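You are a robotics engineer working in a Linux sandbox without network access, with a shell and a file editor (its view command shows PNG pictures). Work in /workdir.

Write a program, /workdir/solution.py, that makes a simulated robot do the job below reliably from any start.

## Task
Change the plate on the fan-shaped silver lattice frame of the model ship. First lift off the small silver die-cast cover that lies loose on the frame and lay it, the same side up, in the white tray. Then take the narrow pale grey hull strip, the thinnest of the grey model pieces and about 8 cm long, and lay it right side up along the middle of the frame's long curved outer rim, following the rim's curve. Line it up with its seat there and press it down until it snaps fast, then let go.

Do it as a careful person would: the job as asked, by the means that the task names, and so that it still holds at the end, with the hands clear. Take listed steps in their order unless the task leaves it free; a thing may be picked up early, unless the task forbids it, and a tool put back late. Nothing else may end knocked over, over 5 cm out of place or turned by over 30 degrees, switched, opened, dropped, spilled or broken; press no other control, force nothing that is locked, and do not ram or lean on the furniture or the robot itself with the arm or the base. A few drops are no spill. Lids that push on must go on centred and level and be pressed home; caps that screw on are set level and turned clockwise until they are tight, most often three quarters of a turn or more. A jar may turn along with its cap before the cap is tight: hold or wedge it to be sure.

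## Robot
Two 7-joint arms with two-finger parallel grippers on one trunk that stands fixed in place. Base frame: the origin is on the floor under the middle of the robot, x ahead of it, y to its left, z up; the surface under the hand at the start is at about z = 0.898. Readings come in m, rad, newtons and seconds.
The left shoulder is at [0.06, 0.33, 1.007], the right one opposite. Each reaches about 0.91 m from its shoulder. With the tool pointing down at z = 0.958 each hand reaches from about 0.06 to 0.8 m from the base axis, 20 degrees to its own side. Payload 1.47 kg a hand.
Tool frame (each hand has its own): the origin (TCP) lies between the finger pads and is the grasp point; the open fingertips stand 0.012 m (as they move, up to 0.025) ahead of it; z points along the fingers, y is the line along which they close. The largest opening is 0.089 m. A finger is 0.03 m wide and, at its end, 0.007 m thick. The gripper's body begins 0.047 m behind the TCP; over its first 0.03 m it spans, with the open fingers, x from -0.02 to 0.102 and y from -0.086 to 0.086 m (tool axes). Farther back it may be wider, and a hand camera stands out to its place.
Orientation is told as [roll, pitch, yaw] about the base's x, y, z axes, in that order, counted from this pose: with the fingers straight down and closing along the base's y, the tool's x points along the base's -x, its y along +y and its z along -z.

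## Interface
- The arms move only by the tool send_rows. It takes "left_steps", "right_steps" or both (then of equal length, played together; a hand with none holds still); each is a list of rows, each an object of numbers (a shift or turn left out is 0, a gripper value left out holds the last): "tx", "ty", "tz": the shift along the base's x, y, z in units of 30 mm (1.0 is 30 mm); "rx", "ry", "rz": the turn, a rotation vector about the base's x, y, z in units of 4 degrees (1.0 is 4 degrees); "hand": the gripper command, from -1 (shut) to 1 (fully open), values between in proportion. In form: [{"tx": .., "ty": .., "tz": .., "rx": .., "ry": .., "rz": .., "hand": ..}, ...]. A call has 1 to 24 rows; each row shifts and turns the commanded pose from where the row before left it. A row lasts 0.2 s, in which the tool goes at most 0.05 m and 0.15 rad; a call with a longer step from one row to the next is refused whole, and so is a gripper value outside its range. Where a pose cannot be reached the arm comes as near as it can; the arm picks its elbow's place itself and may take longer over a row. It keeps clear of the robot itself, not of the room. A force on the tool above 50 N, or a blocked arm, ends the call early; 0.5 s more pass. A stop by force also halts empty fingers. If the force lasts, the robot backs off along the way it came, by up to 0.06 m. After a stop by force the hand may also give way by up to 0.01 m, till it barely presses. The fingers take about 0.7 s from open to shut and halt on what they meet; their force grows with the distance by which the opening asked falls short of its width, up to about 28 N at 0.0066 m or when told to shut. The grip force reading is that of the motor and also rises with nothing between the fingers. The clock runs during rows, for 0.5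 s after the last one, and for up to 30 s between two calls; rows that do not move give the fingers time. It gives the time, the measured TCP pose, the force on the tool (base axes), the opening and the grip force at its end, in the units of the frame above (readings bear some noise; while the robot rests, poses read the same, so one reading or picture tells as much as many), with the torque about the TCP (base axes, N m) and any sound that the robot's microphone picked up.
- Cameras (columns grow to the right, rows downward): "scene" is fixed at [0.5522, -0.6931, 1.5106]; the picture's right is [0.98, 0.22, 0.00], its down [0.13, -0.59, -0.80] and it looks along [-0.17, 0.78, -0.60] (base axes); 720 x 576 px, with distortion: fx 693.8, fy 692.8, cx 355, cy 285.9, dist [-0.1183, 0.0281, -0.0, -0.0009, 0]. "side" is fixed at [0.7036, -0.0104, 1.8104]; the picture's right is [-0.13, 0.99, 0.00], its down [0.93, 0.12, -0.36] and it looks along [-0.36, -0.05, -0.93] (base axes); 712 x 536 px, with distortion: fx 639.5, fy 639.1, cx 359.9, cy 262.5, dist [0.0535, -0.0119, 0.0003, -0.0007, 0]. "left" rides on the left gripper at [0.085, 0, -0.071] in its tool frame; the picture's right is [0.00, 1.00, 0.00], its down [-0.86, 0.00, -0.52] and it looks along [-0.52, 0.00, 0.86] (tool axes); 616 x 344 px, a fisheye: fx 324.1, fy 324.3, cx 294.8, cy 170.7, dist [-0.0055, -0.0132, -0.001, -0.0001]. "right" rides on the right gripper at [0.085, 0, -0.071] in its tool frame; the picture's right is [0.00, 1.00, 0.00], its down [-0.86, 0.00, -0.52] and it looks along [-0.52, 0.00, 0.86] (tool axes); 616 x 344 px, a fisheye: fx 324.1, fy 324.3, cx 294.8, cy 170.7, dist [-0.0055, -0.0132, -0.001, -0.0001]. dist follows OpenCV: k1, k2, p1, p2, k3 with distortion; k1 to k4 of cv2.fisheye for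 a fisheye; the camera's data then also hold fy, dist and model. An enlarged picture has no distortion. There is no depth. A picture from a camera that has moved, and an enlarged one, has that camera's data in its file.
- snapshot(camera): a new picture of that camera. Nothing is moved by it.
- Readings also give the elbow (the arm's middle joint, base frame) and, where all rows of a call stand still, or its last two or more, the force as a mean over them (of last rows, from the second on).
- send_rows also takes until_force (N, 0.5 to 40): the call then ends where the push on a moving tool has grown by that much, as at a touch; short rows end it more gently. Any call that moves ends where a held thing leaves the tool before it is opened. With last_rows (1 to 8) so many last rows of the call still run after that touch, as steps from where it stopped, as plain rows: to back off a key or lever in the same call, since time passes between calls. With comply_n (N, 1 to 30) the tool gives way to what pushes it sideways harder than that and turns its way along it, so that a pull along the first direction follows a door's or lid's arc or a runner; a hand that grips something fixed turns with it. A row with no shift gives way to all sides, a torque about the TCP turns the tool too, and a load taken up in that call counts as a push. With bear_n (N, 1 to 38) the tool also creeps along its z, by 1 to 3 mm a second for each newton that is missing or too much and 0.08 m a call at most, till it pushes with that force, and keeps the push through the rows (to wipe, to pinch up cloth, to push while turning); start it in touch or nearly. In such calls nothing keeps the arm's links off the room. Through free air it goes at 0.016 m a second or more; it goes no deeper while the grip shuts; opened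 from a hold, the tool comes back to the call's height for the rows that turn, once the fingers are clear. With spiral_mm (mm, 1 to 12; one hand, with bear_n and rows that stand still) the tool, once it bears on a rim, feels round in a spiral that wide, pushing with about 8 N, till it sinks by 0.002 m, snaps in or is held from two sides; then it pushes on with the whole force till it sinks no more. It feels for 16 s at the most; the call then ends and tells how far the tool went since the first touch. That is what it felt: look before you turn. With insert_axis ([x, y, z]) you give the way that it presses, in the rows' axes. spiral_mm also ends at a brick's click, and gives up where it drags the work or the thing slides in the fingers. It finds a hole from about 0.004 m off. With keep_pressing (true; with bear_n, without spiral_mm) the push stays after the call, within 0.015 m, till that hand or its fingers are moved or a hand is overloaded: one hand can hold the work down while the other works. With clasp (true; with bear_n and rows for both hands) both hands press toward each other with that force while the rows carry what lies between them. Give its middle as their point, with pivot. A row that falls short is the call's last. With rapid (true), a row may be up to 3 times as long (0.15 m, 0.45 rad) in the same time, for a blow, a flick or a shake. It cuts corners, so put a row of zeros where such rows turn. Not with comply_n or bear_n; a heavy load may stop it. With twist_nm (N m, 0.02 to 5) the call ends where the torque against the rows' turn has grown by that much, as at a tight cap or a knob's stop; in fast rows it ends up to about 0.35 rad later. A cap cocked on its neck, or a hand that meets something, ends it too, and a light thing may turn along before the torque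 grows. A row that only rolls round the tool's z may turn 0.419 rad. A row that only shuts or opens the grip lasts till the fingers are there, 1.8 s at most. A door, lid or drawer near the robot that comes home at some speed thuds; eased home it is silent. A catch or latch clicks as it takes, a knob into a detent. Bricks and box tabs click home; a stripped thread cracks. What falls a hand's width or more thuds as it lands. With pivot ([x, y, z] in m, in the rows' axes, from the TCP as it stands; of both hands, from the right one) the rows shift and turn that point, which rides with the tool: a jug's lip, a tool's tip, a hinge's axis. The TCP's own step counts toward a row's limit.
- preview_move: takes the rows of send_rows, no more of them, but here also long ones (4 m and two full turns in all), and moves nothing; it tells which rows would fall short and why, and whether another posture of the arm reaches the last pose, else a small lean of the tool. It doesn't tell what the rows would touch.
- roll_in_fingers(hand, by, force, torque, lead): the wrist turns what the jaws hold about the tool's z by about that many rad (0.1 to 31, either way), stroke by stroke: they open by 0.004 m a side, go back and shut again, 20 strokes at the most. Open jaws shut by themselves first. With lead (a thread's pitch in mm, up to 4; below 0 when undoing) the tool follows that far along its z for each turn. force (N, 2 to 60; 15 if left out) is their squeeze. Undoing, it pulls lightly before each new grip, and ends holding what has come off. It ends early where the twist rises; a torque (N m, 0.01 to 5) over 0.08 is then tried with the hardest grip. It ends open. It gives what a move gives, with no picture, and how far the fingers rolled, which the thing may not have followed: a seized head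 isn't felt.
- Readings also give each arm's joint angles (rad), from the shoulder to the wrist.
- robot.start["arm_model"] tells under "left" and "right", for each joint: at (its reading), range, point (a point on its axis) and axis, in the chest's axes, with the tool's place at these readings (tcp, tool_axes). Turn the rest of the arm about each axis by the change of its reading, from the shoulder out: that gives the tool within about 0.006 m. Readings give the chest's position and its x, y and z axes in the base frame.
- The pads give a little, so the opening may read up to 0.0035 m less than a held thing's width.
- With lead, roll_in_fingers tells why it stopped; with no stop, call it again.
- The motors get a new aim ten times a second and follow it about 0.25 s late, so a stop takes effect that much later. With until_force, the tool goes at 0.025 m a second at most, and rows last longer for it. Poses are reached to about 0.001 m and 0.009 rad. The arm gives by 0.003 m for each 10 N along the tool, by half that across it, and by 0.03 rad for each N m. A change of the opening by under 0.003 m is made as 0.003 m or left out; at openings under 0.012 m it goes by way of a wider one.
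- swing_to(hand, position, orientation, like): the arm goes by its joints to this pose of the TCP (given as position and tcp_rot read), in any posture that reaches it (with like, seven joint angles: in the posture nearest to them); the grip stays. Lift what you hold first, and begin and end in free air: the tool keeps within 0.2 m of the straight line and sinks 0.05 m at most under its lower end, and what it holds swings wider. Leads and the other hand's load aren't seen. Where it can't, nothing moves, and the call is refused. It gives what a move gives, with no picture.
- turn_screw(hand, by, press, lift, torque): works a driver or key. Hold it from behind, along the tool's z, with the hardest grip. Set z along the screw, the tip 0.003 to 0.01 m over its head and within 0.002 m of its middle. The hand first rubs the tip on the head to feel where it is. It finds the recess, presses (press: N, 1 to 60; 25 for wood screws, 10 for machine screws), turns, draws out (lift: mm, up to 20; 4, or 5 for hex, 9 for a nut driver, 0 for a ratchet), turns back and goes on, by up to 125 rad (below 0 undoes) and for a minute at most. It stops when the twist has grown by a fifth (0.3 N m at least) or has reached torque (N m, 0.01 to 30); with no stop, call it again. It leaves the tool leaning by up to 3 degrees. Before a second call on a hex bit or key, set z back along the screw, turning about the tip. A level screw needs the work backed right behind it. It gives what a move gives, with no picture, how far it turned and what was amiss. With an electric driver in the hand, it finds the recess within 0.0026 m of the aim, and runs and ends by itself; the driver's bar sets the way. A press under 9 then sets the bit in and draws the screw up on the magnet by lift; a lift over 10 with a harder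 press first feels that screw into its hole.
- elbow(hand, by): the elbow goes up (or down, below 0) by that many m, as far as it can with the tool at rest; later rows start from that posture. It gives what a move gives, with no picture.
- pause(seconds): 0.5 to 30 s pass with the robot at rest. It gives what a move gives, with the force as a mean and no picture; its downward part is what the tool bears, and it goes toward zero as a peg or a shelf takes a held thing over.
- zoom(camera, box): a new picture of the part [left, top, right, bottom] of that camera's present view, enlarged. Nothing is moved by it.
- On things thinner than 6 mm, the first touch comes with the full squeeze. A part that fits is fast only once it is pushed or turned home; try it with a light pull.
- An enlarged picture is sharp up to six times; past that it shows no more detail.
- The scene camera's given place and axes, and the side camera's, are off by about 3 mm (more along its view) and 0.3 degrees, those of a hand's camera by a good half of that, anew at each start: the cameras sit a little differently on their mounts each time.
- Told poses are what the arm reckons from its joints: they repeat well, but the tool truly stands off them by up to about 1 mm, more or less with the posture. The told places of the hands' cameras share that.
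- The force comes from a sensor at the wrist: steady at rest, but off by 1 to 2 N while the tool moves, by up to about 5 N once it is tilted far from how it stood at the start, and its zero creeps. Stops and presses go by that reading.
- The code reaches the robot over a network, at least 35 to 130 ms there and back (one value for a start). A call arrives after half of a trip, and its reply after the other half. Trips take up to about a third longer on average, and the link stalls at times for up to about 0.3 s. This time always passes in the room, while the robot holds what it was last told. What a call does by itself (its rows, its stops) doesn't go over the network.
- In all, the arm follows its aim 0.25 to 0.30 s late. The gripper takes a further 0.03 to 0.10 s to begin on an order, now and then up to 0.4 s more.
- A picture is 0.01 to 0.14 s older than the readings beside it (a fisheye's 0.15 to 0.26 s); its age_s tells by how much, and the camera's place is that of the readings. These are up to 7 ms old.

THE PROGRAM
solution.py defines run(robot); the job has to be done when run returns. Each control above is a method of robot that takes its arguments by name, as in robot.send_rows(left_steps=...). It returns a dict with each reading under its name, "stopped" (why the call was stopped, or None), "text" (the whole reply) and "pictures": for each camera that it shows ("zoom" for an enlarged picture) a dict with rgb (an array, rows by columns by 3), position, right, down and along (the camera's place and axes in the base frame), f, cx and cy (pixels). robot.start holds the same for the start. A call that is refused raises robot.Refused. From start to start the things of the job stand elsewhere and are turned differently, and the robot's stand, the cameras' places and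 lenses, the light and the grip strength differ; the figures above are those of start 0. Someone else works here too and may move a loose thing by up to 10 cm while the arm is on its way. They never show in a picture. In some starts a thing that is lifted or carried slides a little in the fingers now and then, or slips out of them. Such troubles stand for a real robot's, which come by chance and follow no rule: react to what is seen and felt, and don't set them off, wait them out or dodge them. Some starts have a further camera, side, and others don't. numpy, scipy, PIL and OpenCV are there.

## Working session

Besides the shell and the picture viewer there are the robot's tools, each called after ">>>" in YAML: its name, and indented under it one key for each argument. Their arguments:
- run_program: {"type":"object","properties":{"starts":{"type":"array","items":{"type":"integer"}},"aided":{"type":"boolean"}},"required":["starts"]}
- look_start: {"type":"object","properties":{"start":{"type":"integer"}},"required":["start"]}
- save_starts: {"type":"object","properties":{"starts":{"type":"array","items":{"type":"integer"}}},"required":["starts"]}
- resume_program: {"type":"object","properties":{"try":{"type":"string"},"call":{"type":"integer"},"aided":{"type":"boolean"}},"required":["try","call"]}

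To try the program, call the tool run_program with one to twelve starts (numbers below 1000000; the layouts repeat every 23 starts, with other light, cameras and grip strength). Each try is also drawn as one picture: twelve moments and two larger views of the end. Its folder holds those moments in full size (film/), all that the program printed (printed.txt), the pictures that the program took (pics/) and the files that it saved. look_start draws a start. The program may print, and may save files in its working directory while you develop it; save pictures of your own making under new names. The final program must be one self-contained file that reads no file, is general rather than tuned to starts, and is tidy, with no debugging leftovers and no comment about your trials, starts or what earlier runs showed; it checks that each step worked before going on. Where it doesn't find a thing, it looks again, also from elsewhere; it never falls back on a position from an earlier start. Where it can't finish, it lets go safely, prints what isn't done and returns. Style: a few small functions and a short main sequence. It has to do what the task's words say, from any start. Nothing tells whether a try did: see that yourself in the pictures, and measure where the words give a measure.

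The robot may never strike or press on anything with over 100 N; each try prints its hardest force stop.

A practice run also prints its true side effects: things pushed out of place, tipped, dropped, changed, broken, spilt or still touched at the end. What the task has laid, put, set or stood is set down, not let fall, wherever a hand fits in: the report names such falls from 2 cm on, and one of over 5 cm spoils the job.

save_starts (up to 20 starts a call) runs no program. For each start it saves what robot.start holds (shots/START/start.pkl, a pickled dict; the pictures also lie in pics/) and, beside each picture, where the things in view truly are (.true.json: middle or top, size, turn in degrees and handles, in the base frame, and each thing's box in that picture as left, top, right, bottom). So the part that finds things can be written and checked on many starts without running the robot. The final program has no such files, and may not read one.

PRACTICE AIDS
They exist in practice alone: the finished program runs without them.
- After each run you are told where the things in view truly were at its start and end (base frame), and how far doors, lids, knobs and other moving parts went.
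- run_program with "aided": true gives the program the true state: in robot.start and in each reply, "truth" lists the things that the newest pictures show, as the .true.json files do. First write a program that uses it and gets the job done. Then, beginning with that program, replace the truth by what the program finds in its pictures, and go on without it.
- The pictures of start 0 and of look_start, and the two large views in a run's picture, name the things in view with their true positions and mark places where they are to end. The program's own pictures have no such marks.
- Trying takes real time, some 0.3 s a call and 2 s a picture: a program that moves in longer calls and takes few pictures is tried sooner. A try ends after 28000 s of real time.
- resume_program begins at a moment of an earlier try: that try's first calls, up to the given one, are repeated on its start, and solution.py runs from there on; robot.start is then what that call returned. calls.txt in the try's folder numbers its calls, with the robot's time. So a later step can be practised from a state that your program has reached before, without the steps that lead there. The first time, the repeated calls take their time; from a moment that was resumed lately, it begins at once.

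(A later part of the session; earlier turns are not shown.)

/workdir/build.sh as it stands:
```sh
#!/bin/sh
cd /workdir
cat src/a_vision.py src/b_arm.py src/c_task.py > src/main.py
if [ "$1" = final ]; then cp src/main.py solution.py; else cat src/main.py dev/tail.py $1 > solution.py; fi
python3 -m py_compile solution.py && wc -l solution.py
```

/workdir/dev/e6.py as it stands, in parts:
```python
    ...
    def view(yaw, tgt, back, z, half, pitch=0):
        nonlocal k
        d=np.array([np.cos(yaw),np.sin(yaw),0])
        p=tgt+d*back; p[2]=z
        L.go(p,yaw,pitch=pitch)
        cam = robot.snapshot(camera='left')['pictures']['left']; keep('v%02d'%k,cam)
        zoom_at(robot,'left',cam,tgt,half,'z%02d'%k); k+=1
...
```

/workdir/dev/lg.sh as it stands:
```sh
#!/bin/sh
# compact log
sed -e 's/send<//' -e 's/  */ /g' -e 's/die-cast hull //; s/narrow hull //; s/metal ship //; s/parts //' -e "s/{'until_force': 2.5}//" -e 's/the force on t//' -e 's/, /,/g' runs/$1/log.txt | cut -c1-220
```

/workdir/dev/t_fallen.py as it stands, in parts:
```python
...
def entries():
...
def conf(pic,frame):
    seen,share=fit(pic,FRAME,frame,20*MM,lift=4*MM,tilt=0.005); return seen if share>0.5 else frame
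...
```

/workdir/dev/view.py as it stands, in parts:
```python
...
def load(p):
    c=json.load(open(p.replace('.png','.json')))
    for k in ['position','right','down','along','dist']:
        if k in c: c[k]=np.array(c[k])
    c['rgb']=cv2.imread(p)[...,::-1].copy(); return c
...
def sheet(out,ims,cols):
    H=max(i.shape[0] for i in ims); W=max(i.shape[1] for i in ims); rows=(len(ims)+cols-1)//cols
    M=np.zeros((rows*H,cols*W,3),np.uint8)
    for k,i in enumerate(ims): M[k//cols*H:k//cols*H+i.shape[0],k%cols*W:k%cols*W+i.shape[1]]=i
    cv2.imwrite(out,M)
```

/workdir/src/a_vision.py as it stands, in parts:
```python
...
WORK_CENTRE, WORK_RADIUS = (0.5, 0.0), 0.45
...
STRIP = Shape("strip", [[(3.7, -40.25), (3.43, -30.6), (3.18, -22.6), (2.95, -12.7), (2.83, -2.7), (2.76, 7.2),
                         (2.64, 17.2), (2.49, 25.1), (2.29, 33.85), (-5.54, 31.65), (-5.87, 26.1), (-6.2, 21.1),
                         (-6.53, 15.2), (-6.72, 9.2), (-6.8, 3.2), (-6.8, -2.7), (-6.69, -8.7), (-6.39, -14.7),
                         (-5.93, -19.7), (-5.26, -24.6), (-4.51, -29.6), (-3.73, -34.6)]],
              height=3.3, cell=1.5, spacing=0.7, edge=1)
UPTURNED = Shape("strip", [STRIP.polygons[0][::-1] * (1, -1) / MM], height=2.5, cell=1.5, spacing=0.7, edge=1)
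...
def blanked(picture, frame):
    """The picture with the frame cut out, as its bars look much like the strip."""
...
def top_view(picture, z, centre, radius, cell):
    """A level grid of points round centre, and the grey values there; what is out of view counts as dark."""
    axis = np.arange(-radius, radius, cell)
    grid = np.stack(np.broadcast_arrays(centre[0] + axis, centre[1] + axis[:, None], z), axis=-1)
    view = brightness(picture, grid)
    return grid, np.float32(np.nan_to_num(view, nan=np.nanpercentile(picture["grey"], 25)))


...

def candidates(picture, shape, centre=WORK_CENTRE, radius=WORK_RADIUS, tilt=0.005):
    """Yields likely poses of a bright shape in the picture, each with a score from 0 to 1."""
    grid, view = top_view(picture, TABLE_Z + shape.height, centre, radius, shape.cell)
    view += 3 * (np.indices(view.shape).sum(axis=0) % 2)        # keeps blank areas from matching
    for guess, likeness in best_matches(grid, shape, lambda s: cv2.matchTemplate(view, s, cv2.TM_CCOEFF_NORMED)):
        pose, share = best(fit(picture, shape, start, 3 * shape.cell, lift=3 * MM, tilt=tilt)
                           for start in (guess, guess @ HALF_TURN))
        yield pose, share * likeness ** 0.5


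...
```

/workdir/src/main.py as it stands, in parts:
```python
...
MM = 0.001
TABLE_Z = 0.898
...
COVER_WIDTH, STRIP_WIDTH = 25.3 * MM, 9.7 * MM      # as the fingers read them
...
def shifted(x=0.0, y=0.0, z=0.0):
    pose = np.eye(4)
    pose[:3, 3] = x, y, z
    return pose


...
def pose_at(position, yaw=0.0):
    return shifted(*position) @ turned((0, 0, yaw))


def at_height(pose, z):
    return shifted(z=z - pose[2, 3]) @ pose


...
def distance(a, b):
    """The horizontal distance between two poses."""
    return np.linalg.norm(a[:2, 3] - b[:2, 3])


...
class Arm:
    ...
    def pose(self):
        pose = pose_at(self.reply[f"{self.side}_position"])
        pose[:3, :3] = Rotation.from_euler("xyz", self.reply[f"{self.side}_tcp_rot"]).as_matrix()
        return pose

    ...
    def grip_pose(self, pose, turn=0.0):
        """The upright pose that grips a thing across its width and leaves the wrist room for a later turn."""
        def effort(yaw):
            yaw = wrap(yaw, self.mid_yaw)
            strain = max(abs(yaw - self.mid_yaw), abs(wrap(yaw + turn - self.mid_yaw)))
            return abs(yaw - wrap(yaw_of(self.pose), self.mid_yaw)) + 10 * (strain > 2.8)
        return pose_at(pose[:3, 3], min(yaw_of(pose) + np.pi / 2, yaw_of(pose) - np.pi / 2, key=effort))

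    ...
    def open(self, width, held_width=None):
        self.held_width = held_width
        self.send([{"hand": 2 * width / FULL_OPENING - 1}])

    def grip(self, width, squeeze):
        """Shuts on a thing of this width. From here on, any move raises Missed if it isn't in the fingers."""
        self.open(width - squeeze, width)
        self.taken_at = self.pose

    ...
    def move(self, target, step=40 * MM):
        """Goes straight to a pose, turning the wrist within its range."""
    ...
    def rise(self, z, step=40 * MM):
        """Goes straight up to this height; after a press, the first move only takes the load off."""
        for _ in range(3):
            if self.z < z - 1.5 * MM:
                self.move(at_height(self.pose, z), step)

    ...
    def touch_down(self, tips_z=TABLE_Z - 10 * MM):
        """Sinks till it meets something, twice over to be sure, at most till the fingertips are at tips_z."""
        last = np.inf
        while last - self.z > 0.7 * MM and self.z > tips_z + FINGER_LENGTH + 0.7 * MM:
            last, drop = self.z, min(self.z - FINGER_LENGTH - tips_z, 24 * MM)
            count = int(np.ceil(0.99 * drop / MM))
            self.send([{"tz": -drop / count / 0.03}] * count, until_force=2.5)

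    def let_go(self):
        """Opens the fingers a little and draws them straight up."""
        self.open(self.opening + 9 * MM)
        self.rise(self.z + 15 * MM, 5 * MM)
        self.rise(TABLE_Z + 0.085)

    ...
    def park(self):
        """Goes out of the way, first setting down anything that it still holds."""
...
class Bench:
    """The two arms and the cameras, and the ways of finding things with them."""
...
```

```bash
cd /workdir && sh dev/lg.sh 058_start7 | sed -n '/^117/,/^124/p' | cut -c1-170; cat > dev/x_deep.py <<'EOF'

def cov():
    c,yaw,tilt=_SEEN['die-cast hull cover']; return pose_at(c,np.radians(yaw+90))
def _run(robot):
    bench=Bench(robot); arm=bench.arms[1]; bench.arms[0].park(); orig=cov()
    for k in range(14):
        if _SEEN['die-cast hull cover'][2]>20: break
        now=cov(); off=22*MM if distance(now,orig)<4*MM else 0
        hand=arm.grip_pose(now@shifted(y=off)); goal=arm.grip_pose(orig@shifted(y=off))
        arm.open(34*MM); arm.move(at_height(hand,TABLE_Z+0.06)); arm.move(at_height(hand,TABLE_Z+0.047)); arm.touch_down(); depth=arm.z; arm.rise(arm.z+2.5*MM)
        try:
            arm.grip(COVER_WIDTH,COVER_WIDTH); t0=arm.reply['clock']; rel=lambda: np.round((np.array(_SEEN['die-cast hull cover'][0])-arm.pose[:3,3])*1000).tolist()+[_SEEN['die-cast hull cover'][2]]
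            notes=[rel()]
            arm.rise(arm.z+14*MM,8*MM); notes.append(rel())
            for s in (1,-1)*2:
                arm.move(shifted(x=s*30*MM)@arm.pose,10*MM); notes.append(rel())
            arm.move(at_height(goal,arm.z)); arm.touch_down(); res='held'
        except Missed: res='LOST %.1f'%(arm.reply['clock']-t0)
        arm.let_go()
        print('##',k,'%.1f'%(depth*1000),res,[n for i,n in enumerate(notes) if i==0 or np.abs(np.subtract(n,notes[i-1])).max()>1.5],_SEEN['die-cast hull cover'])
EOF
./build.sh dev/x_deep.py
```

```text
117 137.9 R open n=1 p=[491.5,-122.6,924.6] rot=[-0.4,0.0,178.4] F=[0.4,-0.1,0.0] op=24.8 g=28 
118 139.3 R follow n=4 p=[491.5,-122.6,952.1] rot=[-0.4,0.0,178.4] F=[-0.1,0.2,-0.7] op=24.8 g=28 
119 140.1 R follow n=1 p=[491.5,-122.3,951.8] rot=[0.3,0.3,180.0] F=[0.3,0.4,-0.5] op=24.8 g=28 
120 141.6 R follow n=5 p=[597.6,-108.2,951.6] rot=[0.1,-0.2,180.0] F=[0.2,0.2,-0.4] op=11.2 g=0 STOP the held thing left the tool; the commanded pose is now the measured 
121 142.6 R open n=1 p=[597.5,-108.0,951.2] rot=[0.1,0.0,180.0] F=[0.2,0.3,0.1] op=20.8 g=0 
122 144.0 R follow n=4 p=[597.5,-108.0,967.3] rot=[0.0,0.0,180.0] F=[0.1,0.3,-0.2] op=20.8 g=0 
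123 144.9 R follow n=1 p=[596.9,-108.4,982.4] rot=[0.1,0.0,180.0] F=[0.3,0.5,-0.3] op=20.8 g=0 
124 snapshot {'camera': 'scene'}
847 solution.py
```

>>> run_program:
  starts: [30]
  aided: true

```text
start 30: the program ran to its end; ended at 349 s after 246 calls; force stops 0; side effects: none; picture: runs/060_start30/film.png
truly, at the start (base frame, m): die-cast hull cover middle [0.319, -0.151, 0.912], turned -90.0 degrees; parts tray top [0.62, -0.1, 0.903], turned -90.0 degrees; metal ship frame middle [0.288, -0.15, 0.903], turned -90.0 degrees; starboard frame screw middle [0.207, -0.194, 0.913], turned to -0.0 degrees (shut 0.0, open 3240.0); port frame screw middle [0.207, -0.106, 0.913], turned to -0.0 degrees (shut 0.0, open 3240.0); narrow hull strip middle [0.349, 0.098, 0.899], turned -90.0 degrees; strip of black tape middle [0.549, -0.261, 0.9], turned -90.0 degrees; tweezers middle [0.596, 0.03, 0.905], turned -21.0 degrees; tweezers leg middle [0.591, 0.038, 0.905], turned to -0.0 degrees (shut 0.0, open 5.0); phone middle [0.595, 0.193, 0.906], turned -96.0 degrees; nipper handle middle [0.611, -0.277, 0.904], turned to -0.0 degrees (shut 0.0, open 16.0); remote number 9 key middle [0.651, 0.11, 0.917], slid to -0.0 (shut 0.0, open 0.001); parts tray middle [0.62, -0.1, 0.91], turned -90.0 degrees; remote number 8 key middle [0.654, 0.12, 0.917], slid to -0.0 (shut 0.0, open 0.001); remote number 7 key middle [0.657, 0.131, 0.917], slid to -0.0 (shut 0.0, open 0.001); cable clip middle [0.557, 0.305, 0.906], turned -62.0 degrees
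truly, at the end (base frame, m): die-cast hull cover middle [0.319, -0.151, 0.912], turned -92.0 degrees; parts tray top [0.62, -0.1, 0.903], turned -90.0 degrees; metal ship frame middle [0.273, -0.149, 0.903], turned -93.0 degrees; port frame screw middle [0.195, -0.101, 0.913], turned to 0.0 degrees (shut 0.0, open 3240.0); starboard frame screw middle [0.191, -0.189, 0.913], turned to 0.0 degrees (shut 0.0, open 3240.0); narrow hull strip middle [0.349, 0.098, 0.899], turned -90.0 degrees; strip of black tape middle [0.549, -0.261, 0.9], turned -90.0 degrees; bridge deck middle [0.348, 0.613, 0.907], turned -90.0 degrees; parts tray middle [0.62, -0.1, 0.91], turned -90.0 degrees; tweezers middle [0.596, 0.03, 0.905], turned -21.0 degrees; tweezers leg middle [0.591, 0.038, 0.905], turned to -0.0 degrees (shut 0.0, open 5.0); white charging plug middle [0.527, 0.469, 0.9], turned 180.0 degrees; work light key middle [0.573, 0.443, 0.936], slid to -0.0 (shut 0.0, open 0.001); nipper handle middle [0.611, -0.277, 0.904], turned to -0.0 degrees (shut 0.0, open 16.0); pipette middle [0.543, 0.408, 0.905], turned 8.0 degrees; mixing cup middle [0.581, 0.39, 0.92], turned -50.0 degrees
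truly, parts that move: starboard frame screw turns from 0 (shut) to 3240 (open) degrees: -0 at the start, -0 to -0 on the way, 0 at the end; port frame screw turns from 0 (shut) to 3240 (open) degrees: -0 at the start, -0 to -0 on the way, 0 at the end; tweezers leg turns from 0 (shut) to 5 (open) degrees: -0 at the start, -0 to -0 on the way, -0 at the end; nipper handle turns from 0 (shut) to 16 (open) degrees: -0 at the start, -0 to -0 on the way, -0 at the end; remote number 9 key slides from 0 (shut) to 1 (open) mm: -0 at the start, -0 to -0 on the way, -0 at the end; remote number 8 key slides from 0 (shut) to 1 (open) mm: -0 at the start, -0 to -0 on the way, -0 at the end; remote number 7 key slides from 0 (shut) to 1 (open) mm: -0 at the start, -0 to -0 on the way, -0 at the end; work light key slides from 0 (shut) to 1 (open) mm: -0 at the start, -0 to -0 on the way, -0 at the end
slips 2
```

```bash
cd /workdir && grep -h "##" runs/060_start30/log.txt | sed 's/, /,/g; s/\.0\b//g' | cut -c1-200
```

```text
## 0 922.5 held [[0,-22,-12,0]] ([0.319,-0.152,0.912],-91,0)
## 1 922.7 held [[-1,-23,-13,0],[-0,-24,-26,2]] ([0.32,-0.151,0.912],-92,0)
## 2 922.6 held [[-1,-23,-13,0],[-2,-24,-26,7],[-2,-25,-26,5]] ([0.319,-0.154,0.912],-92,0)
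## 3 931.4 held [[-1,-23,-21,0]] ([0.319,-0.151,0.912],-92,0)
## 4 931.4 held [[-1,-22,-21,0]] ([0.319,-0.151,0.912],-92,0)
## 5 931.4 held [[-1,-23,-22,0],[-1,-25,-23,3]] ([0.319,-0.153,0.912],-92,0)
## 6 931.4 LOST 3.6 [[-0,-22,-22,0]] ([0.335,-0.154,0.912],-93,0)
## 7 933.2 LOST 7.5 [[0,0,-23,0]] ([0.317,-0.153,0.912],-90,0)
## 8 922.5 held [[-0,-23,-12,0]] ([0.321,-0.153,0.912],-88,0)
## 9 922.5 held [[1,-23,-12,0]] ([0.32,-0.151,0.912],-91,0)
## 10 922.6 held [[-0,-22,-13,0]] ([0.319,-0.152,0.912],-91,0)
## 11 922.5 held [[1,-23,-12,0]] ([0.32,-0.151,0.912],-92,0)
## 12 922.5 held [[-1,-22,-13,0],[-1,-21,-27,4],[-1,-21,-28,1],[-0,-21,-28,0]] ([0.318,-0.15,0.912],-93,0)
## 13 930.7 held [[-1,-22,-21,0]] ([0.319,-0.151,0.912],-92,0)
```

```bash
cd /workdir && cat > /tmp/v.py <<'EOF'
exec(open('/workdir/dev/view.py').read())
def im(p,box=None,s=1):
    i=cv2.imread(p)
    if box: i=i[box[1]:box[3],box[0]:box[2]]
    return cv2.resize(i,None,fx=s,fy=s,interpolation=cv2.INTER_CUBIC)
import glob
a=im('/workdir/runs/058_start30/pics/052_right.png',(200,60,400,200),3)
f=sorted(glob.glob('/workdir/runs/058_start7/pics/*_right.png')); print([x[-13:] for x in f[-8:]])
b=im(f[-5],(150,60,450,270),2)
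c=im('/workdir/runs/058_start1/pics/083_zoom.png'); d=im('/workdir/runs/058_start1/pics/078_zoom.png'); print(c.shape)
sheet('/tmp/s.png',[a,b,cv2.resize(c,(600,300)),cv2.resize(d,(600,300))],2)
EOF
python3 /tmp/v.py; sh dev/lg.sh 058_start1 | sed -n '/^ *63 /,/^ *68 /p' | cut -c1-120
```

```text
['127_right.png', '144_right.png', '150_right.png', '155_right.png', '159_right.png', '163_right.png', '168_right.png', '171_right.png']
(616, 616, 3)
 63 zoom {'camera': 'side','box': [323,297,400,336]}
 findZ strip (504.5 4.0 900.9 | -2.67 -0.64 104.12) 0.46 0.45
 findZ UPT (495.0 1.5 900.4 | 0.40 -0.48 105.72) 0.47 0.41
 findZb strip (508.2 45.1 902.2 | -0.24 5.30 6.50) 0.64 0.08
 findZb UPT (508.6 41.3 901.4 | 0.26 4.22 8.09) 0.75 0.08
 64 109.3 L open n=1 p=[528.9,-42.8,1017.3] rot=[-0.1,0.1,90.3] F=[0.3,0.0,-0.1] op=24.5 g=0 
 65 110.6 L follow n=3 p=[507.6,40.8,956.3] rot=[0.1,-0.2,98.0] F=[0.0,-0.5,-0.2] op=24.5 g=0 
 66 snapshot {'camera': 'left'}
 fit frame (567.7 -54.7 906.7 | 0.00 0.00 0.04) -> (570.6 -48.3 904.9 | 0.07 0.03 0.07) 0.79
 67 zoom {'camera': 'left','box': [162,120,422,250]}
 findZ strip (481.0 3.0 900.0 | -4.20 -16.49 -71.89) 0.47 0.42
 findZ UPT (451.4 51.7 899.7 | -0.06 11.37 120.51) 0.46 0.43
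 findZb strip (505.4 59.5 902.7 | 0.65 0.52 6.30) 0.44 0.00
 findZb UPT (506.5 50.2 901.5 | 0.89 0.45 8.30) 0.41 0.00
 68 112.4 L open n=1 p=[507.8,40.9,956.2] rot=[0.1,-0.1,98.1] F=[0.0,-0.1,-0.6] op=33.7 g=0 
```

View /tmp/s.png

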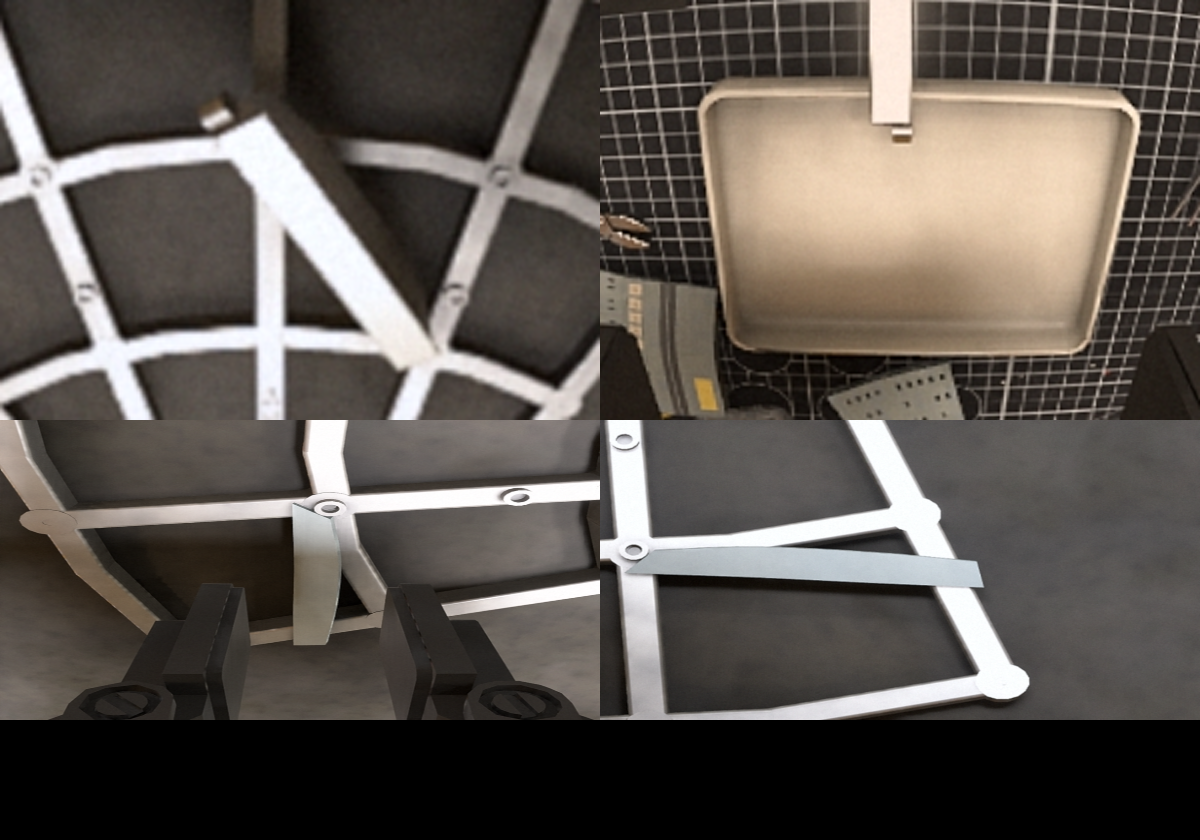

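```bash
cd /workdir && python3 - <<'EOF'
p='src/a_vision.py'; s=open(p).read()
s=s.replace('''def candidates(picture, shape, centre=WORK_CENTRE, radius=WORK_RADIUS, tilt=0.005):
    """Yields likely poses of a bright shape in the picture, each with a score from 0 to 1."""
    grid, view = top_view(picture, TABLE_Z + shape.height, centre, radius, shape.cell)''','''def candidates(picture, shape, centre=WORK_CENTRE, radius=WORK_RADIUS, raised=0.0, tilt=0.005):
    """Yields likely poses of a bright shape, lying so far above the table, each with a score from 0 to 1."""
    grid, view = top_view(picture, TABLE_Z + raised + shape.height, centre, radius, shape.cell)''')
open(p,'w').write(s)
EOF
./build.sh; cat > dev/t_fallen3.py <<'EOF'
import pickle,glob,sys
exec(open('/workdir/dev/t_fallen.py').read().split("def one")[0])
def one(i):
    e=E[i]; c=np.array(e['truth'][0]); out=[]
    for cam in [k for k in ('near',e['side'],'scene') if k in e['zoom']]:
        fr=conf(e['full'][cam],e['frame']); z=e['zoom'][cam]; row=[]
        for view in (z,blanked(z,fr)):
          for raised in (0,9*MM):
            r=[(s,sh is UPTURNED,np.linalg.norm((p@shifted(-1.55*MM,3.2*MM*(1 if sh is UPTURNED else -1)))[:2,3]-c[:2])) for sh in (STRIP,UPTURNED) for p,s in candidates(view,sh,c[:2],0.075,raised,0.1)]
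            t=max([x for x in r if x[2]<0.016],default=(0,0,0)); f=max([x[0] for x in r if x[2]>=0.016],default=0)
            row.append('%2.0f%s%2.0f/%2.0f'%(t[0]*99,',' if t[1]==(e['truth'][2]>90) else '!',t[2]*1000,f*99))
        out.append(' '.join(row))
    return '%-6s %3d %4.1f '%(e['name'],e['truth'][2],(c[2]-TABLE_Z)*1000)+' | '.join(out[:2])
if __name__=='__main__':
    cv2.setNumThreads(1); E=[e for e in entries() if e['truth'][0][2]>0.902 or e['name'] in ('46/11','53/0','46/1','48/8','51/3')]
    P='/workdir/runs/058_start1/pics/'
    E.append(dict(name='058/1',truth=([0.5065,0.037,0.908],0,177),side='left',frame=pose_at((0.5706,-0.0483,0.905)),full={'near':load(P+'082_left.png')},zoom={'near':load(P+'083_zoom.png')}))
    with Pool() as p: print('\n'.join(p.map(one,range(len(E)))))
EOF
time python3 dev/t_fallen3.py
```

```text
827 solution.py
46/0   170  8.0  0! 0/48  0! 0/39 72, 5/ 6 70, 4/ 4 |  0! 0/49  0! 0/49 80, 7/47 79, 4/ 0
46/1   178  1.0 91, 2/ 0 89, 2/ 0 91, 2/ 0 89, 2/ 0 | 92, 3/ 0 92, 3/ 0 92, 3/ 0 92, 3/ 0
46/2   170  7.0 74, 2/46 67, 2/55 68, 4/21 64! 3/23 | 72, 2/35 70, 3/52 83, 2/44 83, 2/48
46/4   177 10.0 73, 2/47 75, 2/45 38,14/ 0  0! 0/26 |  0! 0/51 44! 5/47 68, 4/ 1 60, 3/ 0
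46/5   169  8.0 71, 3/46 58! 7/47 73, 5/ 0 71, 3/35 | 74, 3/51 71, 3/46 80, 4/ 0 78, 3/38
46/7   169  8.0 76, 2/48 72, 2/49 72, 3/24 70, 2/24 | 74, 3/49 77, 2/49 83, 3/47 82, 2/45
46/9   169  8.0 72, 3/46 74, 3/45 78, 2/46 70, 2/ 0 | 80, 3/53 78, 2/42 81, 3/39 80, 2/42
46/11  178  1.0  0! 0/61  0! 0/62 72, 2/61 59, 5/62 |  0! 0/52  0! 0/55 79, 2/52 74, 5/49
48/1   177 10.0 77, 1/45 77, 2/44 74, 1/ 1 72, 2/28 | 79, 1/42 77, 1/42 80, 1/ 0 78, 1/ 0
48/3   166  9.0 54, 7/51 71, 2/50 66, 0/ 0 65, 2/ 1 | 79, 2/44 66, 6/42 78, 1/ 1 71, 1/ 3
48/5   167  9.0 57, 6/49 68, 5/50 65, 0/ 7 67, 2/ 8 | 80, 0/40 72, 3/43 80, 0/ 1 68, 3/ 1
48/7   160  9.0  0! 0/49  0! 0/51 66, 2/19 68, 3/14 |  0! 0/45  0! 0/46 66! 2/ 1 79, 2/ 1
48/8     0  1.0 96, 1/ 0 91, 2/20 96, 1/ 0 91, 2/20 | 95, 1/ 0 95, 2/ 0 95, 1/ 0 95, 2/ 0
48/9    16  8.0 65, 7/49 67, 6/44 68, 1/ 4 73, 3/ 2 | 56, 7/44 66, 7/46 70, 1/ 3 62, 7/ 2
48/11  163  7.0 64, 2/44 66! 6/44 87, 3/ 1 86, 3/21 |  0! 0/44  0! 0/45 86, 3/ 2 89, 3/ 3
51/0   177 10.0  0! 0/53  0! 0/58 49, 3/14 41, 1/14 |  0! 0/44  0! 0/47 56, 3/ 0 54, 2/35
51/1   177 10.0 64, 2/48 61, 1/51 77, 2/ 8 75, 2/ 9 |  0! 0/60 38,15/47 80, 3/ 6 79, 1/ 6
51/3     0  1.0 84, 4/53 79, 3/42 93, 4/35 87, 3/ 2 | 81, 4/56 77, 3/54 96, 4/40 94, 3/54
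51/4    14 10.0 64, 4/45 65, 3/45 50, 5/ 0 61, 2/ 0 | 55! 9/46  0, 0/49 80, 6/ 0 82, 4/ 0
51/5    14 10.0 61, 5/52 64, 5/41 40, 8/ 0 47, 6/ 0 | 79, 6/46 79, 4/46 57, 6/ 0 56, 5/ 0
53/0     0  1.0 48! 2/49  0, 0/49 86, 2/38 82, 2/23 | 67, 3/47 61, 2/46 89, 3/ 0 88, 2/ 1
058/1  177 10.0  0! 0/53  0! 0/48  0! 0/43 48! 6/24
real	0m41.434s
user	1m16.207s
sys	0m0.945s
```

```bash
cd /workdir && cat build.sh && wc -l src/*.py && cat src/a_vision.py
```

```text
#!/bin/sh
cd /workdir
cat src/a_vision.py src/b_arm.py src/c_task.py > src/main.py
if [ "$1" = final ]; then cp src/main.py solution.py; else cat src/main.py dev/tail.py $1 > solution.py; fi
python3 -m py_compile solution.py && wc -l solution.py
  278 src/a_vision.py
  199 src/b_arm.py
  297 src/c_task.py
  774 src/main.py
 1548 total
"""Moves the die-cast cover from the ship frame into the tray, then snaps the hull strip onto the rim.

Lengths are in metres and angles in radians, except for the outlines, which are in millimetres.
A pose is a 4 x 4 matrix in the base frame; the origin of each thing lies on its top face.
"""
from itertools import product

import cv2
import numpy as np
from scipy.ndimage import gaussian_filter1d, map_coordinates, maximum_filter
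from scipy.spatial.transform import Rotation

MM = 0.001
TABLE_Z = 0.898
WORK_CENTRE, WORK_RADIUS = (0.5, 0.0), 0.45
LOOKOUTS = (0.4, 0.05), (0.55, -0.1), (0.4, 0.25), (0.3, -0.15)      # where a hand goes to search from
FULL_OPENING = 0.0887
FINGER_LENGTH = 0.025        # from the TCP to the tips of nearly shut fingers
CARRY_Z = TABLE_Z + 0.044    # the TCP's height at which the held strip clears the frame and its screws
COVER_LIFT = 0.027           # takes all of the held cover over the tray's walls, however it lay
COVER_WIDTH, STRIP_WIDTH = 25.3 * MM, 9.7 * MM      # as the fingers read them
UPRIGHT_REACH = 0.675        # from the shoulder, with the fingers straight down


# ---------------------------------------------------------------- poses

def shifted(x=0.0, y=0.0, z=0.0):
    pose = np.eye(4)
    pose[:3, 3] = x, y, z
    return pose


def turned(rotation_vector):
    pose = np.eye(4)
    pose[:3, :3] = Rotation.from_rotvec(rotation_vector).as_matrix()
    return pose


def pose_at(position, yaw=0.0):
    return shifted(*position) @ turned((0, 0, yaw))


def at_height(pose, z):
    return shifted(z=z - pose[2, 3]) @ pose


def yaw_of(pose):
    return np.arctan2(pose[1, 0], pose[0, 0])


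def wrap(angle, around=0.0):
    return (angle - around + np.pi) % (2 * np.pi) - np.pi + around


def distance(a, b):
    """The horizontal distance between two poses."""
    return np.linalg.norm(a[:2, 3] - b[:2, 3])


def level(pose):
    return pose_at(pose[:3, 3], yaw_of(pose))


QUARTER_TURN, HALF_TURN = turned((0, 0, np.pi / 2)), turned((0, 0, np.pi))


# ---------------------------------------------------------------- shapes

class Shape:
    """A thing's top face: counter-clockwise polygons, and points with outward normals along their edges.

    All in millimetres: its height over the table, the cell size at which it is searched for,
    the spacing of the points, and the width of its edges.
    """

    def __init__(self, name, polygons, height, cell, spacing, edge):
        self.name, self.height, self.cell, self.edge = name, height * MM, cell * MM, edge * MM
        polygons = [np.array(p, np.float32) for p in polygons]
        edges = []
        for polygon in polygons:
            for a, b in zip(polygon, np.roll(polygon, -1, axis=0)):
                count = max(1, round(np.linalg.norm(b - a) / spacing))
                normal = np.array([b[1] - a[1], a[0] - b[0]]) / np.linalg.norm(b - a)
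                for share in (np.arange(count) + 0.5) / count:
                    point = a + share * (b - a)
                    outside = tuple(map(float, point + 3 * normal))
                    if all(cv2.pointPolygonTest(p, outside, True) < -2.5 for p in polygons if p is not polygon):
                        edges.append([*point * MM, 0, *normal, 0])
        self.points, self.normals = np.hsplit(np.array(edges), 2)
        self.polygons = [p * MM for p in polygons]


RADII = 114.4, 169.1, 224.0, 278.8       # of the frame's arcs


def bar(a, b, width):
    side = np.array([b[1] - a[1], a[0] - b[0]]) / np.linalg.norm(b - a) * width / 2
    return [a + side, b + side, b - side, a - side]


def lattice():
    """The frame's spokes and arcs; the origin is the middle of the outer rim, x points outward."""
    def node(radius, degrees):
        return radius * np.array([np.cos(np.radians(degrees)), np.sin(np.radians(degrees))]) - (RADII[-1], 0)

    spokes = [bar(node(RADII[0], a), node(RADII[-1], a), 7.5) for a in range(-30, 31, 15)]
    return spokes + [bar(node(r, a), node(r, a + 10), width)
                     for r, width in zip(RADII, (6.4, 6.5, 6.8, 6.9)) for a in range(-30, 30, 10)]


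FRAME = Shape("frame", lattice(), height=9, cell=3, spacing=3, edge=1)
TRAY = Shape("tray", [[(60, -72), (60, 72), (52, 80), (-52, 80), (-60, 72), (-60, -72), (-52, -80), (52, -80)]],
             height=22, cell=4, spacing=4, edge=4)
COVER = Shape("cover", [[(-12.5, -40), (6.5, -38), (12.5, -20), (12.5, 20), (6.5, 38), (-12.5, 40)]],
              height=16, cell=1.5, spacing=1.5, edge=2.5)
STRIP = Shape("strip", [[(3.7, -40.25), (3.43, -30.6), (3.18, -22.6), (2.95, -12.7), (2.83, -2.7), (2.76, 7.2),
                         (2.64, 17.2), (2.49, 25.1), (2.29, 33.85), (-5.54, 31.65), (-5.87, 26.1), (-6.2, 21.1),
                         (-6.53, 15.2), (-6.72, 9.2), (-6.8, 3.2), (-6.8, -2.7), (-6.69, -8.7), (-6.39, -14.7),
                         (-5.93, -19.7), (-5.26, -24.6), (-4.51, -29.6), (-3.73, -34.6)]],
              height=3.3, cell=1.5, spacing=0.7, edge=1)
UPTURNED = Shape("strip", [STRIP.polygons[0][::-1] * (1, -1) / MM], height=2.5, cell=1.5, spacing=0.7, edge=1)
MIDDLE = shifted(x=-2 * MM)              # from the strip's origin to halfway between its long edges
GRIP_SPOTS = np.arange(-24, 25, 3) * MM  # along the strip
HOLES = Shape("seat", [[(1.7 * np.cos(a), y - 1.7 * np.sin(a)) for a in np.radians(range(0, 360, 15))]
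                       for y in (-15, 15)], height=11, cell=0.3, spacing=1, edge=0.4)
SEAT = shifted(-2.5 * MM, 1.9 * MM, 1.5 * MM)       # from the frame to the middle between the holes for the pegs


# ---------------------------------------------------------------- seeing

def project(picture, points):
    """The pixels (column, row) at which points of the base frame appear."""
    rays = (points - picture["position"]) @ np.array([picture[k] for k in ("right", "down", "along")]).T
    a, b = np.moveaxis(rays[..., :2] / np.maximum(rays[..., 2:], 1e-6), -1, 0)
    k, r2 = picture.get("dist"), a * a + b * b
    if picture.get("model") == "fisheye":
        angle = np.arctan(np.sqrt(r2))
        scale = angle * np.polyval([*k[::-1], 1], angle ** 2) / np.sqrt(r2 + 1e-18)
        a, b = a * scale, b * scale
    elif k is not None:
        scale = np.polyval([k[4], k[1], k[0], 1], np.minimum(r2, 2))
        a, b = (a * scale + 2 * k[2] * a * b + k[3] * (r2 + 2 * a * a),
                b * scale + 2 * k[3] * a * b + k[2] * (r2 + 2 * b * b))
    return np.stack([picture["cx"] + picture["f"] * a, picture["cy"] + picture.get("fy", picture["f"]) * b], -1)


def brightness(picture, points):
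    """The grey values at which points of the base frame appear; NaN outside the picture."""
    if "grey" not in picture:
        picture["grey"] = picture["rgb"].mean(axis=2)
    pixels = project(picture, points)
    return map_coordinates(picture["grey"], [pixels[..., 1], pixels[..., 0]], order=1, cval=np.nan)


def blanked(picture, frame):
    """The picture with the frame cut out, as its bars look much like the strip."""
    mask = np.zeros(picture["rgb"].shape[:2], np.uint8)
    margins = np.array(list(product((-1.5, 1.5), (-1.5, 1.5), (-9, 2)))) * MM
    for polygon in FRAME.polygons:
        corners = (np.c_[polygon, np.zeros(4)][:, None] + margins).reshape(-1, 3) @ frame[:3, :3].T + frame[:3, 3]
        cv2.fillConvexPoly(mask, cv2.convexHull(np.int32(project(picture, corners).clip(-1e4, 1e4).round())), 1)
    return {**picture, "grey": np.where(mask, np.nan, picture["rgb"].mean(axis=2))}


def edge_offsets(picture, points, normals, reach, blur):
    """How far along each normal the picture turns from bright to dark, and where it does so clearly."""
    steps = np.linspace(-reach, reach, 41)
    step, row = steps[1] - steps[0], np.arange(len(points))
    profiles = brightness(picture, points[:, None] + steps[:, None] * normals[:, None])
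    seen, profiles = np.isfinite(profiles).all(axis=1), np.nan_to_num(profiles)
    slopes = -gaussian_filter1d(profiles, max(1.2, blur / step), axis=1, order=1, mode="nearest")
    peak = slopes[:, 1:-1].argmax(axis=1) + 1
    before, at, after = (slopes[row, peak + i] for i in (-1, 0, 1))
    offsets = steps[peak] + step * np.clip(0.5 * (before - after) / (before - 2 * at + after - 1e-9), -1, 1)
    inner, outer = (profiles[row, np.clip(peak + i, 0, 40)] for i in (-8, 8))
    return offsets, seen & (inner - outer > 4 + 0.1 * inner), seen


def fit(picture, shape, guess, reach, lift=0.01 * MM, tilt=1e-4):
    """Fits the shape's outline to the picture's edges within reach of a guessed pose.

    lift and tilt tell how unsure the guess's height and slope are. Returns the pose and the share
    of the outline in view that lies on edges.
    """
    pose, moved = guess.copy(), np.zeros(6)
    prior = np.diag(1 / np.array([0.05, 0.05, lift, tilt, tilt, 1.0]) ** 2)
    pixel = np.linalg.norm(guess[:3, 3] - picture["position"]) / picture["f"]
    finest = max(shape.edge, 2.5 * pixel)
    for span in np.geomspace(max(reach, finest), finest, 7):
        arms, normals, up = shape.points @ pose[:3, :3].T, shape.normals @ pose[:3, :3].T, pose[:3, 2]
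        offsets, clear, seen = edge_offsets(picture, arms + pose[:3, 3], normals, span, 0.7 * pixel)
        rays = arms + pose[:3, 3] - picture["position"]
        gains = normals - np.outer((normals * rays).sum(axis=1) / (rays @ up), up)
        jacobian, change = np.hstack([gains, np.cross(arms, gains)]), np.zeros(6)
        for tolerance in np.geomspace(span, span / 7, 8):
            weights = clear / (1 + ((offsets - jacobian @ change) / tolerance) ** 2) / (0.5 * span) ** 2
            change = np.linalg.solve(jacobian.T * weights @ jacobian + prior,
                                     jacobian.T @ (weights * offsets) - prior @ moved)
        moved += change
        pose[:3, 3] += change[:3]
        pose[:3, :3] = Rotation.from_rotvec(change[3:]).as_matrix() @ pose[:3, :3]
    on_edge = clear & (np.abs(offsets - jacobian @ change) < 0.3 * finest)
    return pose, on_edge.sum() / max(seen.sum(), 0.5 * len(seen))


def top_view(picture, z, centre, radius, cell):
    """A level grid of points round centre, and the grey values there; what is out of view counts as dark."""
    axis = np.arange(-radius, radius, cell)
    grid = np.stack(np.broadcast_arrays(centre[0] + axis, centre[1] + axis[:, None], z), axis=-1)
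    view = brightness(picture, grid)
    return grid, np.float32(np.nan_to_num(view, nan=np.nanpercentile(picture["grey"], 25)))


def best_matches(grid, shape, match):
    """Tries the shape's silhouette at all turns; match scores it at all places. Returns four poses with scores."""
    top, top_yaw = np.zeros((2, *grid.shape[:2]))
    for yaw in np.radians(np.arange(0, 360, 4)):
        corners = [p @ turned((0, 0, yaw))[:2, :2].T / shape.cell for p in shape.polygons]
        low = np.floor(np.vstack(corners).min(axis=0)).astype(int) - 4
        size = np.ceil(np.vstack(corners).max(axis=0)).astype(int) + 5 - low
        silhouette = np.zeros(4 * size[::-1], np.uint8)
        for polygon in corners:
            cv2.fillPoly(silhouette, [np.round(4 * (polygon - low) + 1.5).astype(np.int32)], 255)
        scores = match(np.float32(cv2.resize(silhouette, tuple(size), interpolation=cv2.INTER_AREA)))
        scores = cv2.warpAffine(scores, np.c_[np.eye(2), -low], top.shape)
        top_yaw[scores > top], top = yaw, np.maximum(top, scores)
    peaks = np.argwhere((top == maximum_filter(top, 11)) & (top > 0.3))
    peaks = sorted(map(tuple, peaks), key=lambda peak: -top[peak])[:4]
    return [(pose_at(grid[peak], top_yaw[peak]), top[peak]) for peak in peaks]


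def candidates(picture, shape, centre=WORK_CENTRE, radius=WORK_RADIUS, raised=0.0, tilt=0.005):
    """Yields likely poses of a bright shape, lying so far above the table, each with a score from 0 to 1."""
    grid, view = top_view(picture, TABLE_Z + raised + shape.height, centre, radius, shape.cell)
    view += 3 * (np.indices(view.shape).sum(axis=0) % 2)        # keeps blank areas from matching
    for guess, likeness in best_matches(grid, shape, lambda s: cv2.matchTemplate(view, s, cv2.TM_CCOEFF_NORMED)):
        pose, share = best(fit(picture, shape, start, 3 * shape.cell, lift=3 * MM, tilt=tilt)
                           for start in (guess, guess @ HALF_TURN))
        yield pose, share * likeness ** 0.5


def best(scored):
    """The pose with the highest score, and that score."""
    return max(scored, key=lambda pair: pair[1], default=(None, 0.0))


def morph(image, operation, size):
    return cv2.morphologyEx(image, operation, cv2.getStructuringElement(cv2.MORPH_ELLIPSE, (size, size)))


def inside_tray(tray, points):
    """How far points lie inside the tray's outline."""
    return (TRAY.polygons[0].max(axis=0) - np.abs((points - tray[:3, 3]) @ tray[:3, :2])).min(axis=-1)


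def find_cover(picture, tray, place):
    """The cover's pose near a place, or None.

    Outside the tray it is a bright patch wider than the frame's bars; inside, only its dark outline shows.
    """
    grid, view = top_view(picture, TABLE_Z + COVER.height, place[:2, 3], 0.17, COVER.cell)
    view, depth = np.log(view + 10), inside_tray(tray, grid)
    dark = np.percentile(view, 25)
    patches = morph(np.where(depth < -2 * MM, view, dark), cv2.MORPH_OPEN, 7)
    edges = (morph(patches, cv2.MORPH_GRADIENT, 3) / 0.3 * (depth < -4 * MM)
             + morph(cv2.GaussianBlur(view, (0, 0), 0.6), cv2.MORPH_BLACKHAT, 5) / 0.05 * (depth > 11 * MM))
    edges = morph(np.minimum(edges, 1) ** 2, cv2.MORPH_DILATE, 3)
    not_cover = np.maximum(edges, (patches < dark + 0.25) & (depth < -4 * MM))

    def match(silhouette):
        body = np.float32(silhouette > 127)
        rim, core = body - morph(body, cv2.MORPH_ERODE, 3), morph(body, cv2.MORPH_ERODE, 9)
        return (cv2.matchTemplate(edges, rim / rim.sum(), cv2.TM_CCORR)
                - cv2.matchTemplate(not_cover, core / core.sum(), cv2.TM_CCORR))

    pose, score = best((pose, score - 20 * distance(pose, place) ** 2)
                       for pose, score in best_matches(grid, COVER, match))
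    return pose if score > 0.5 else None
```

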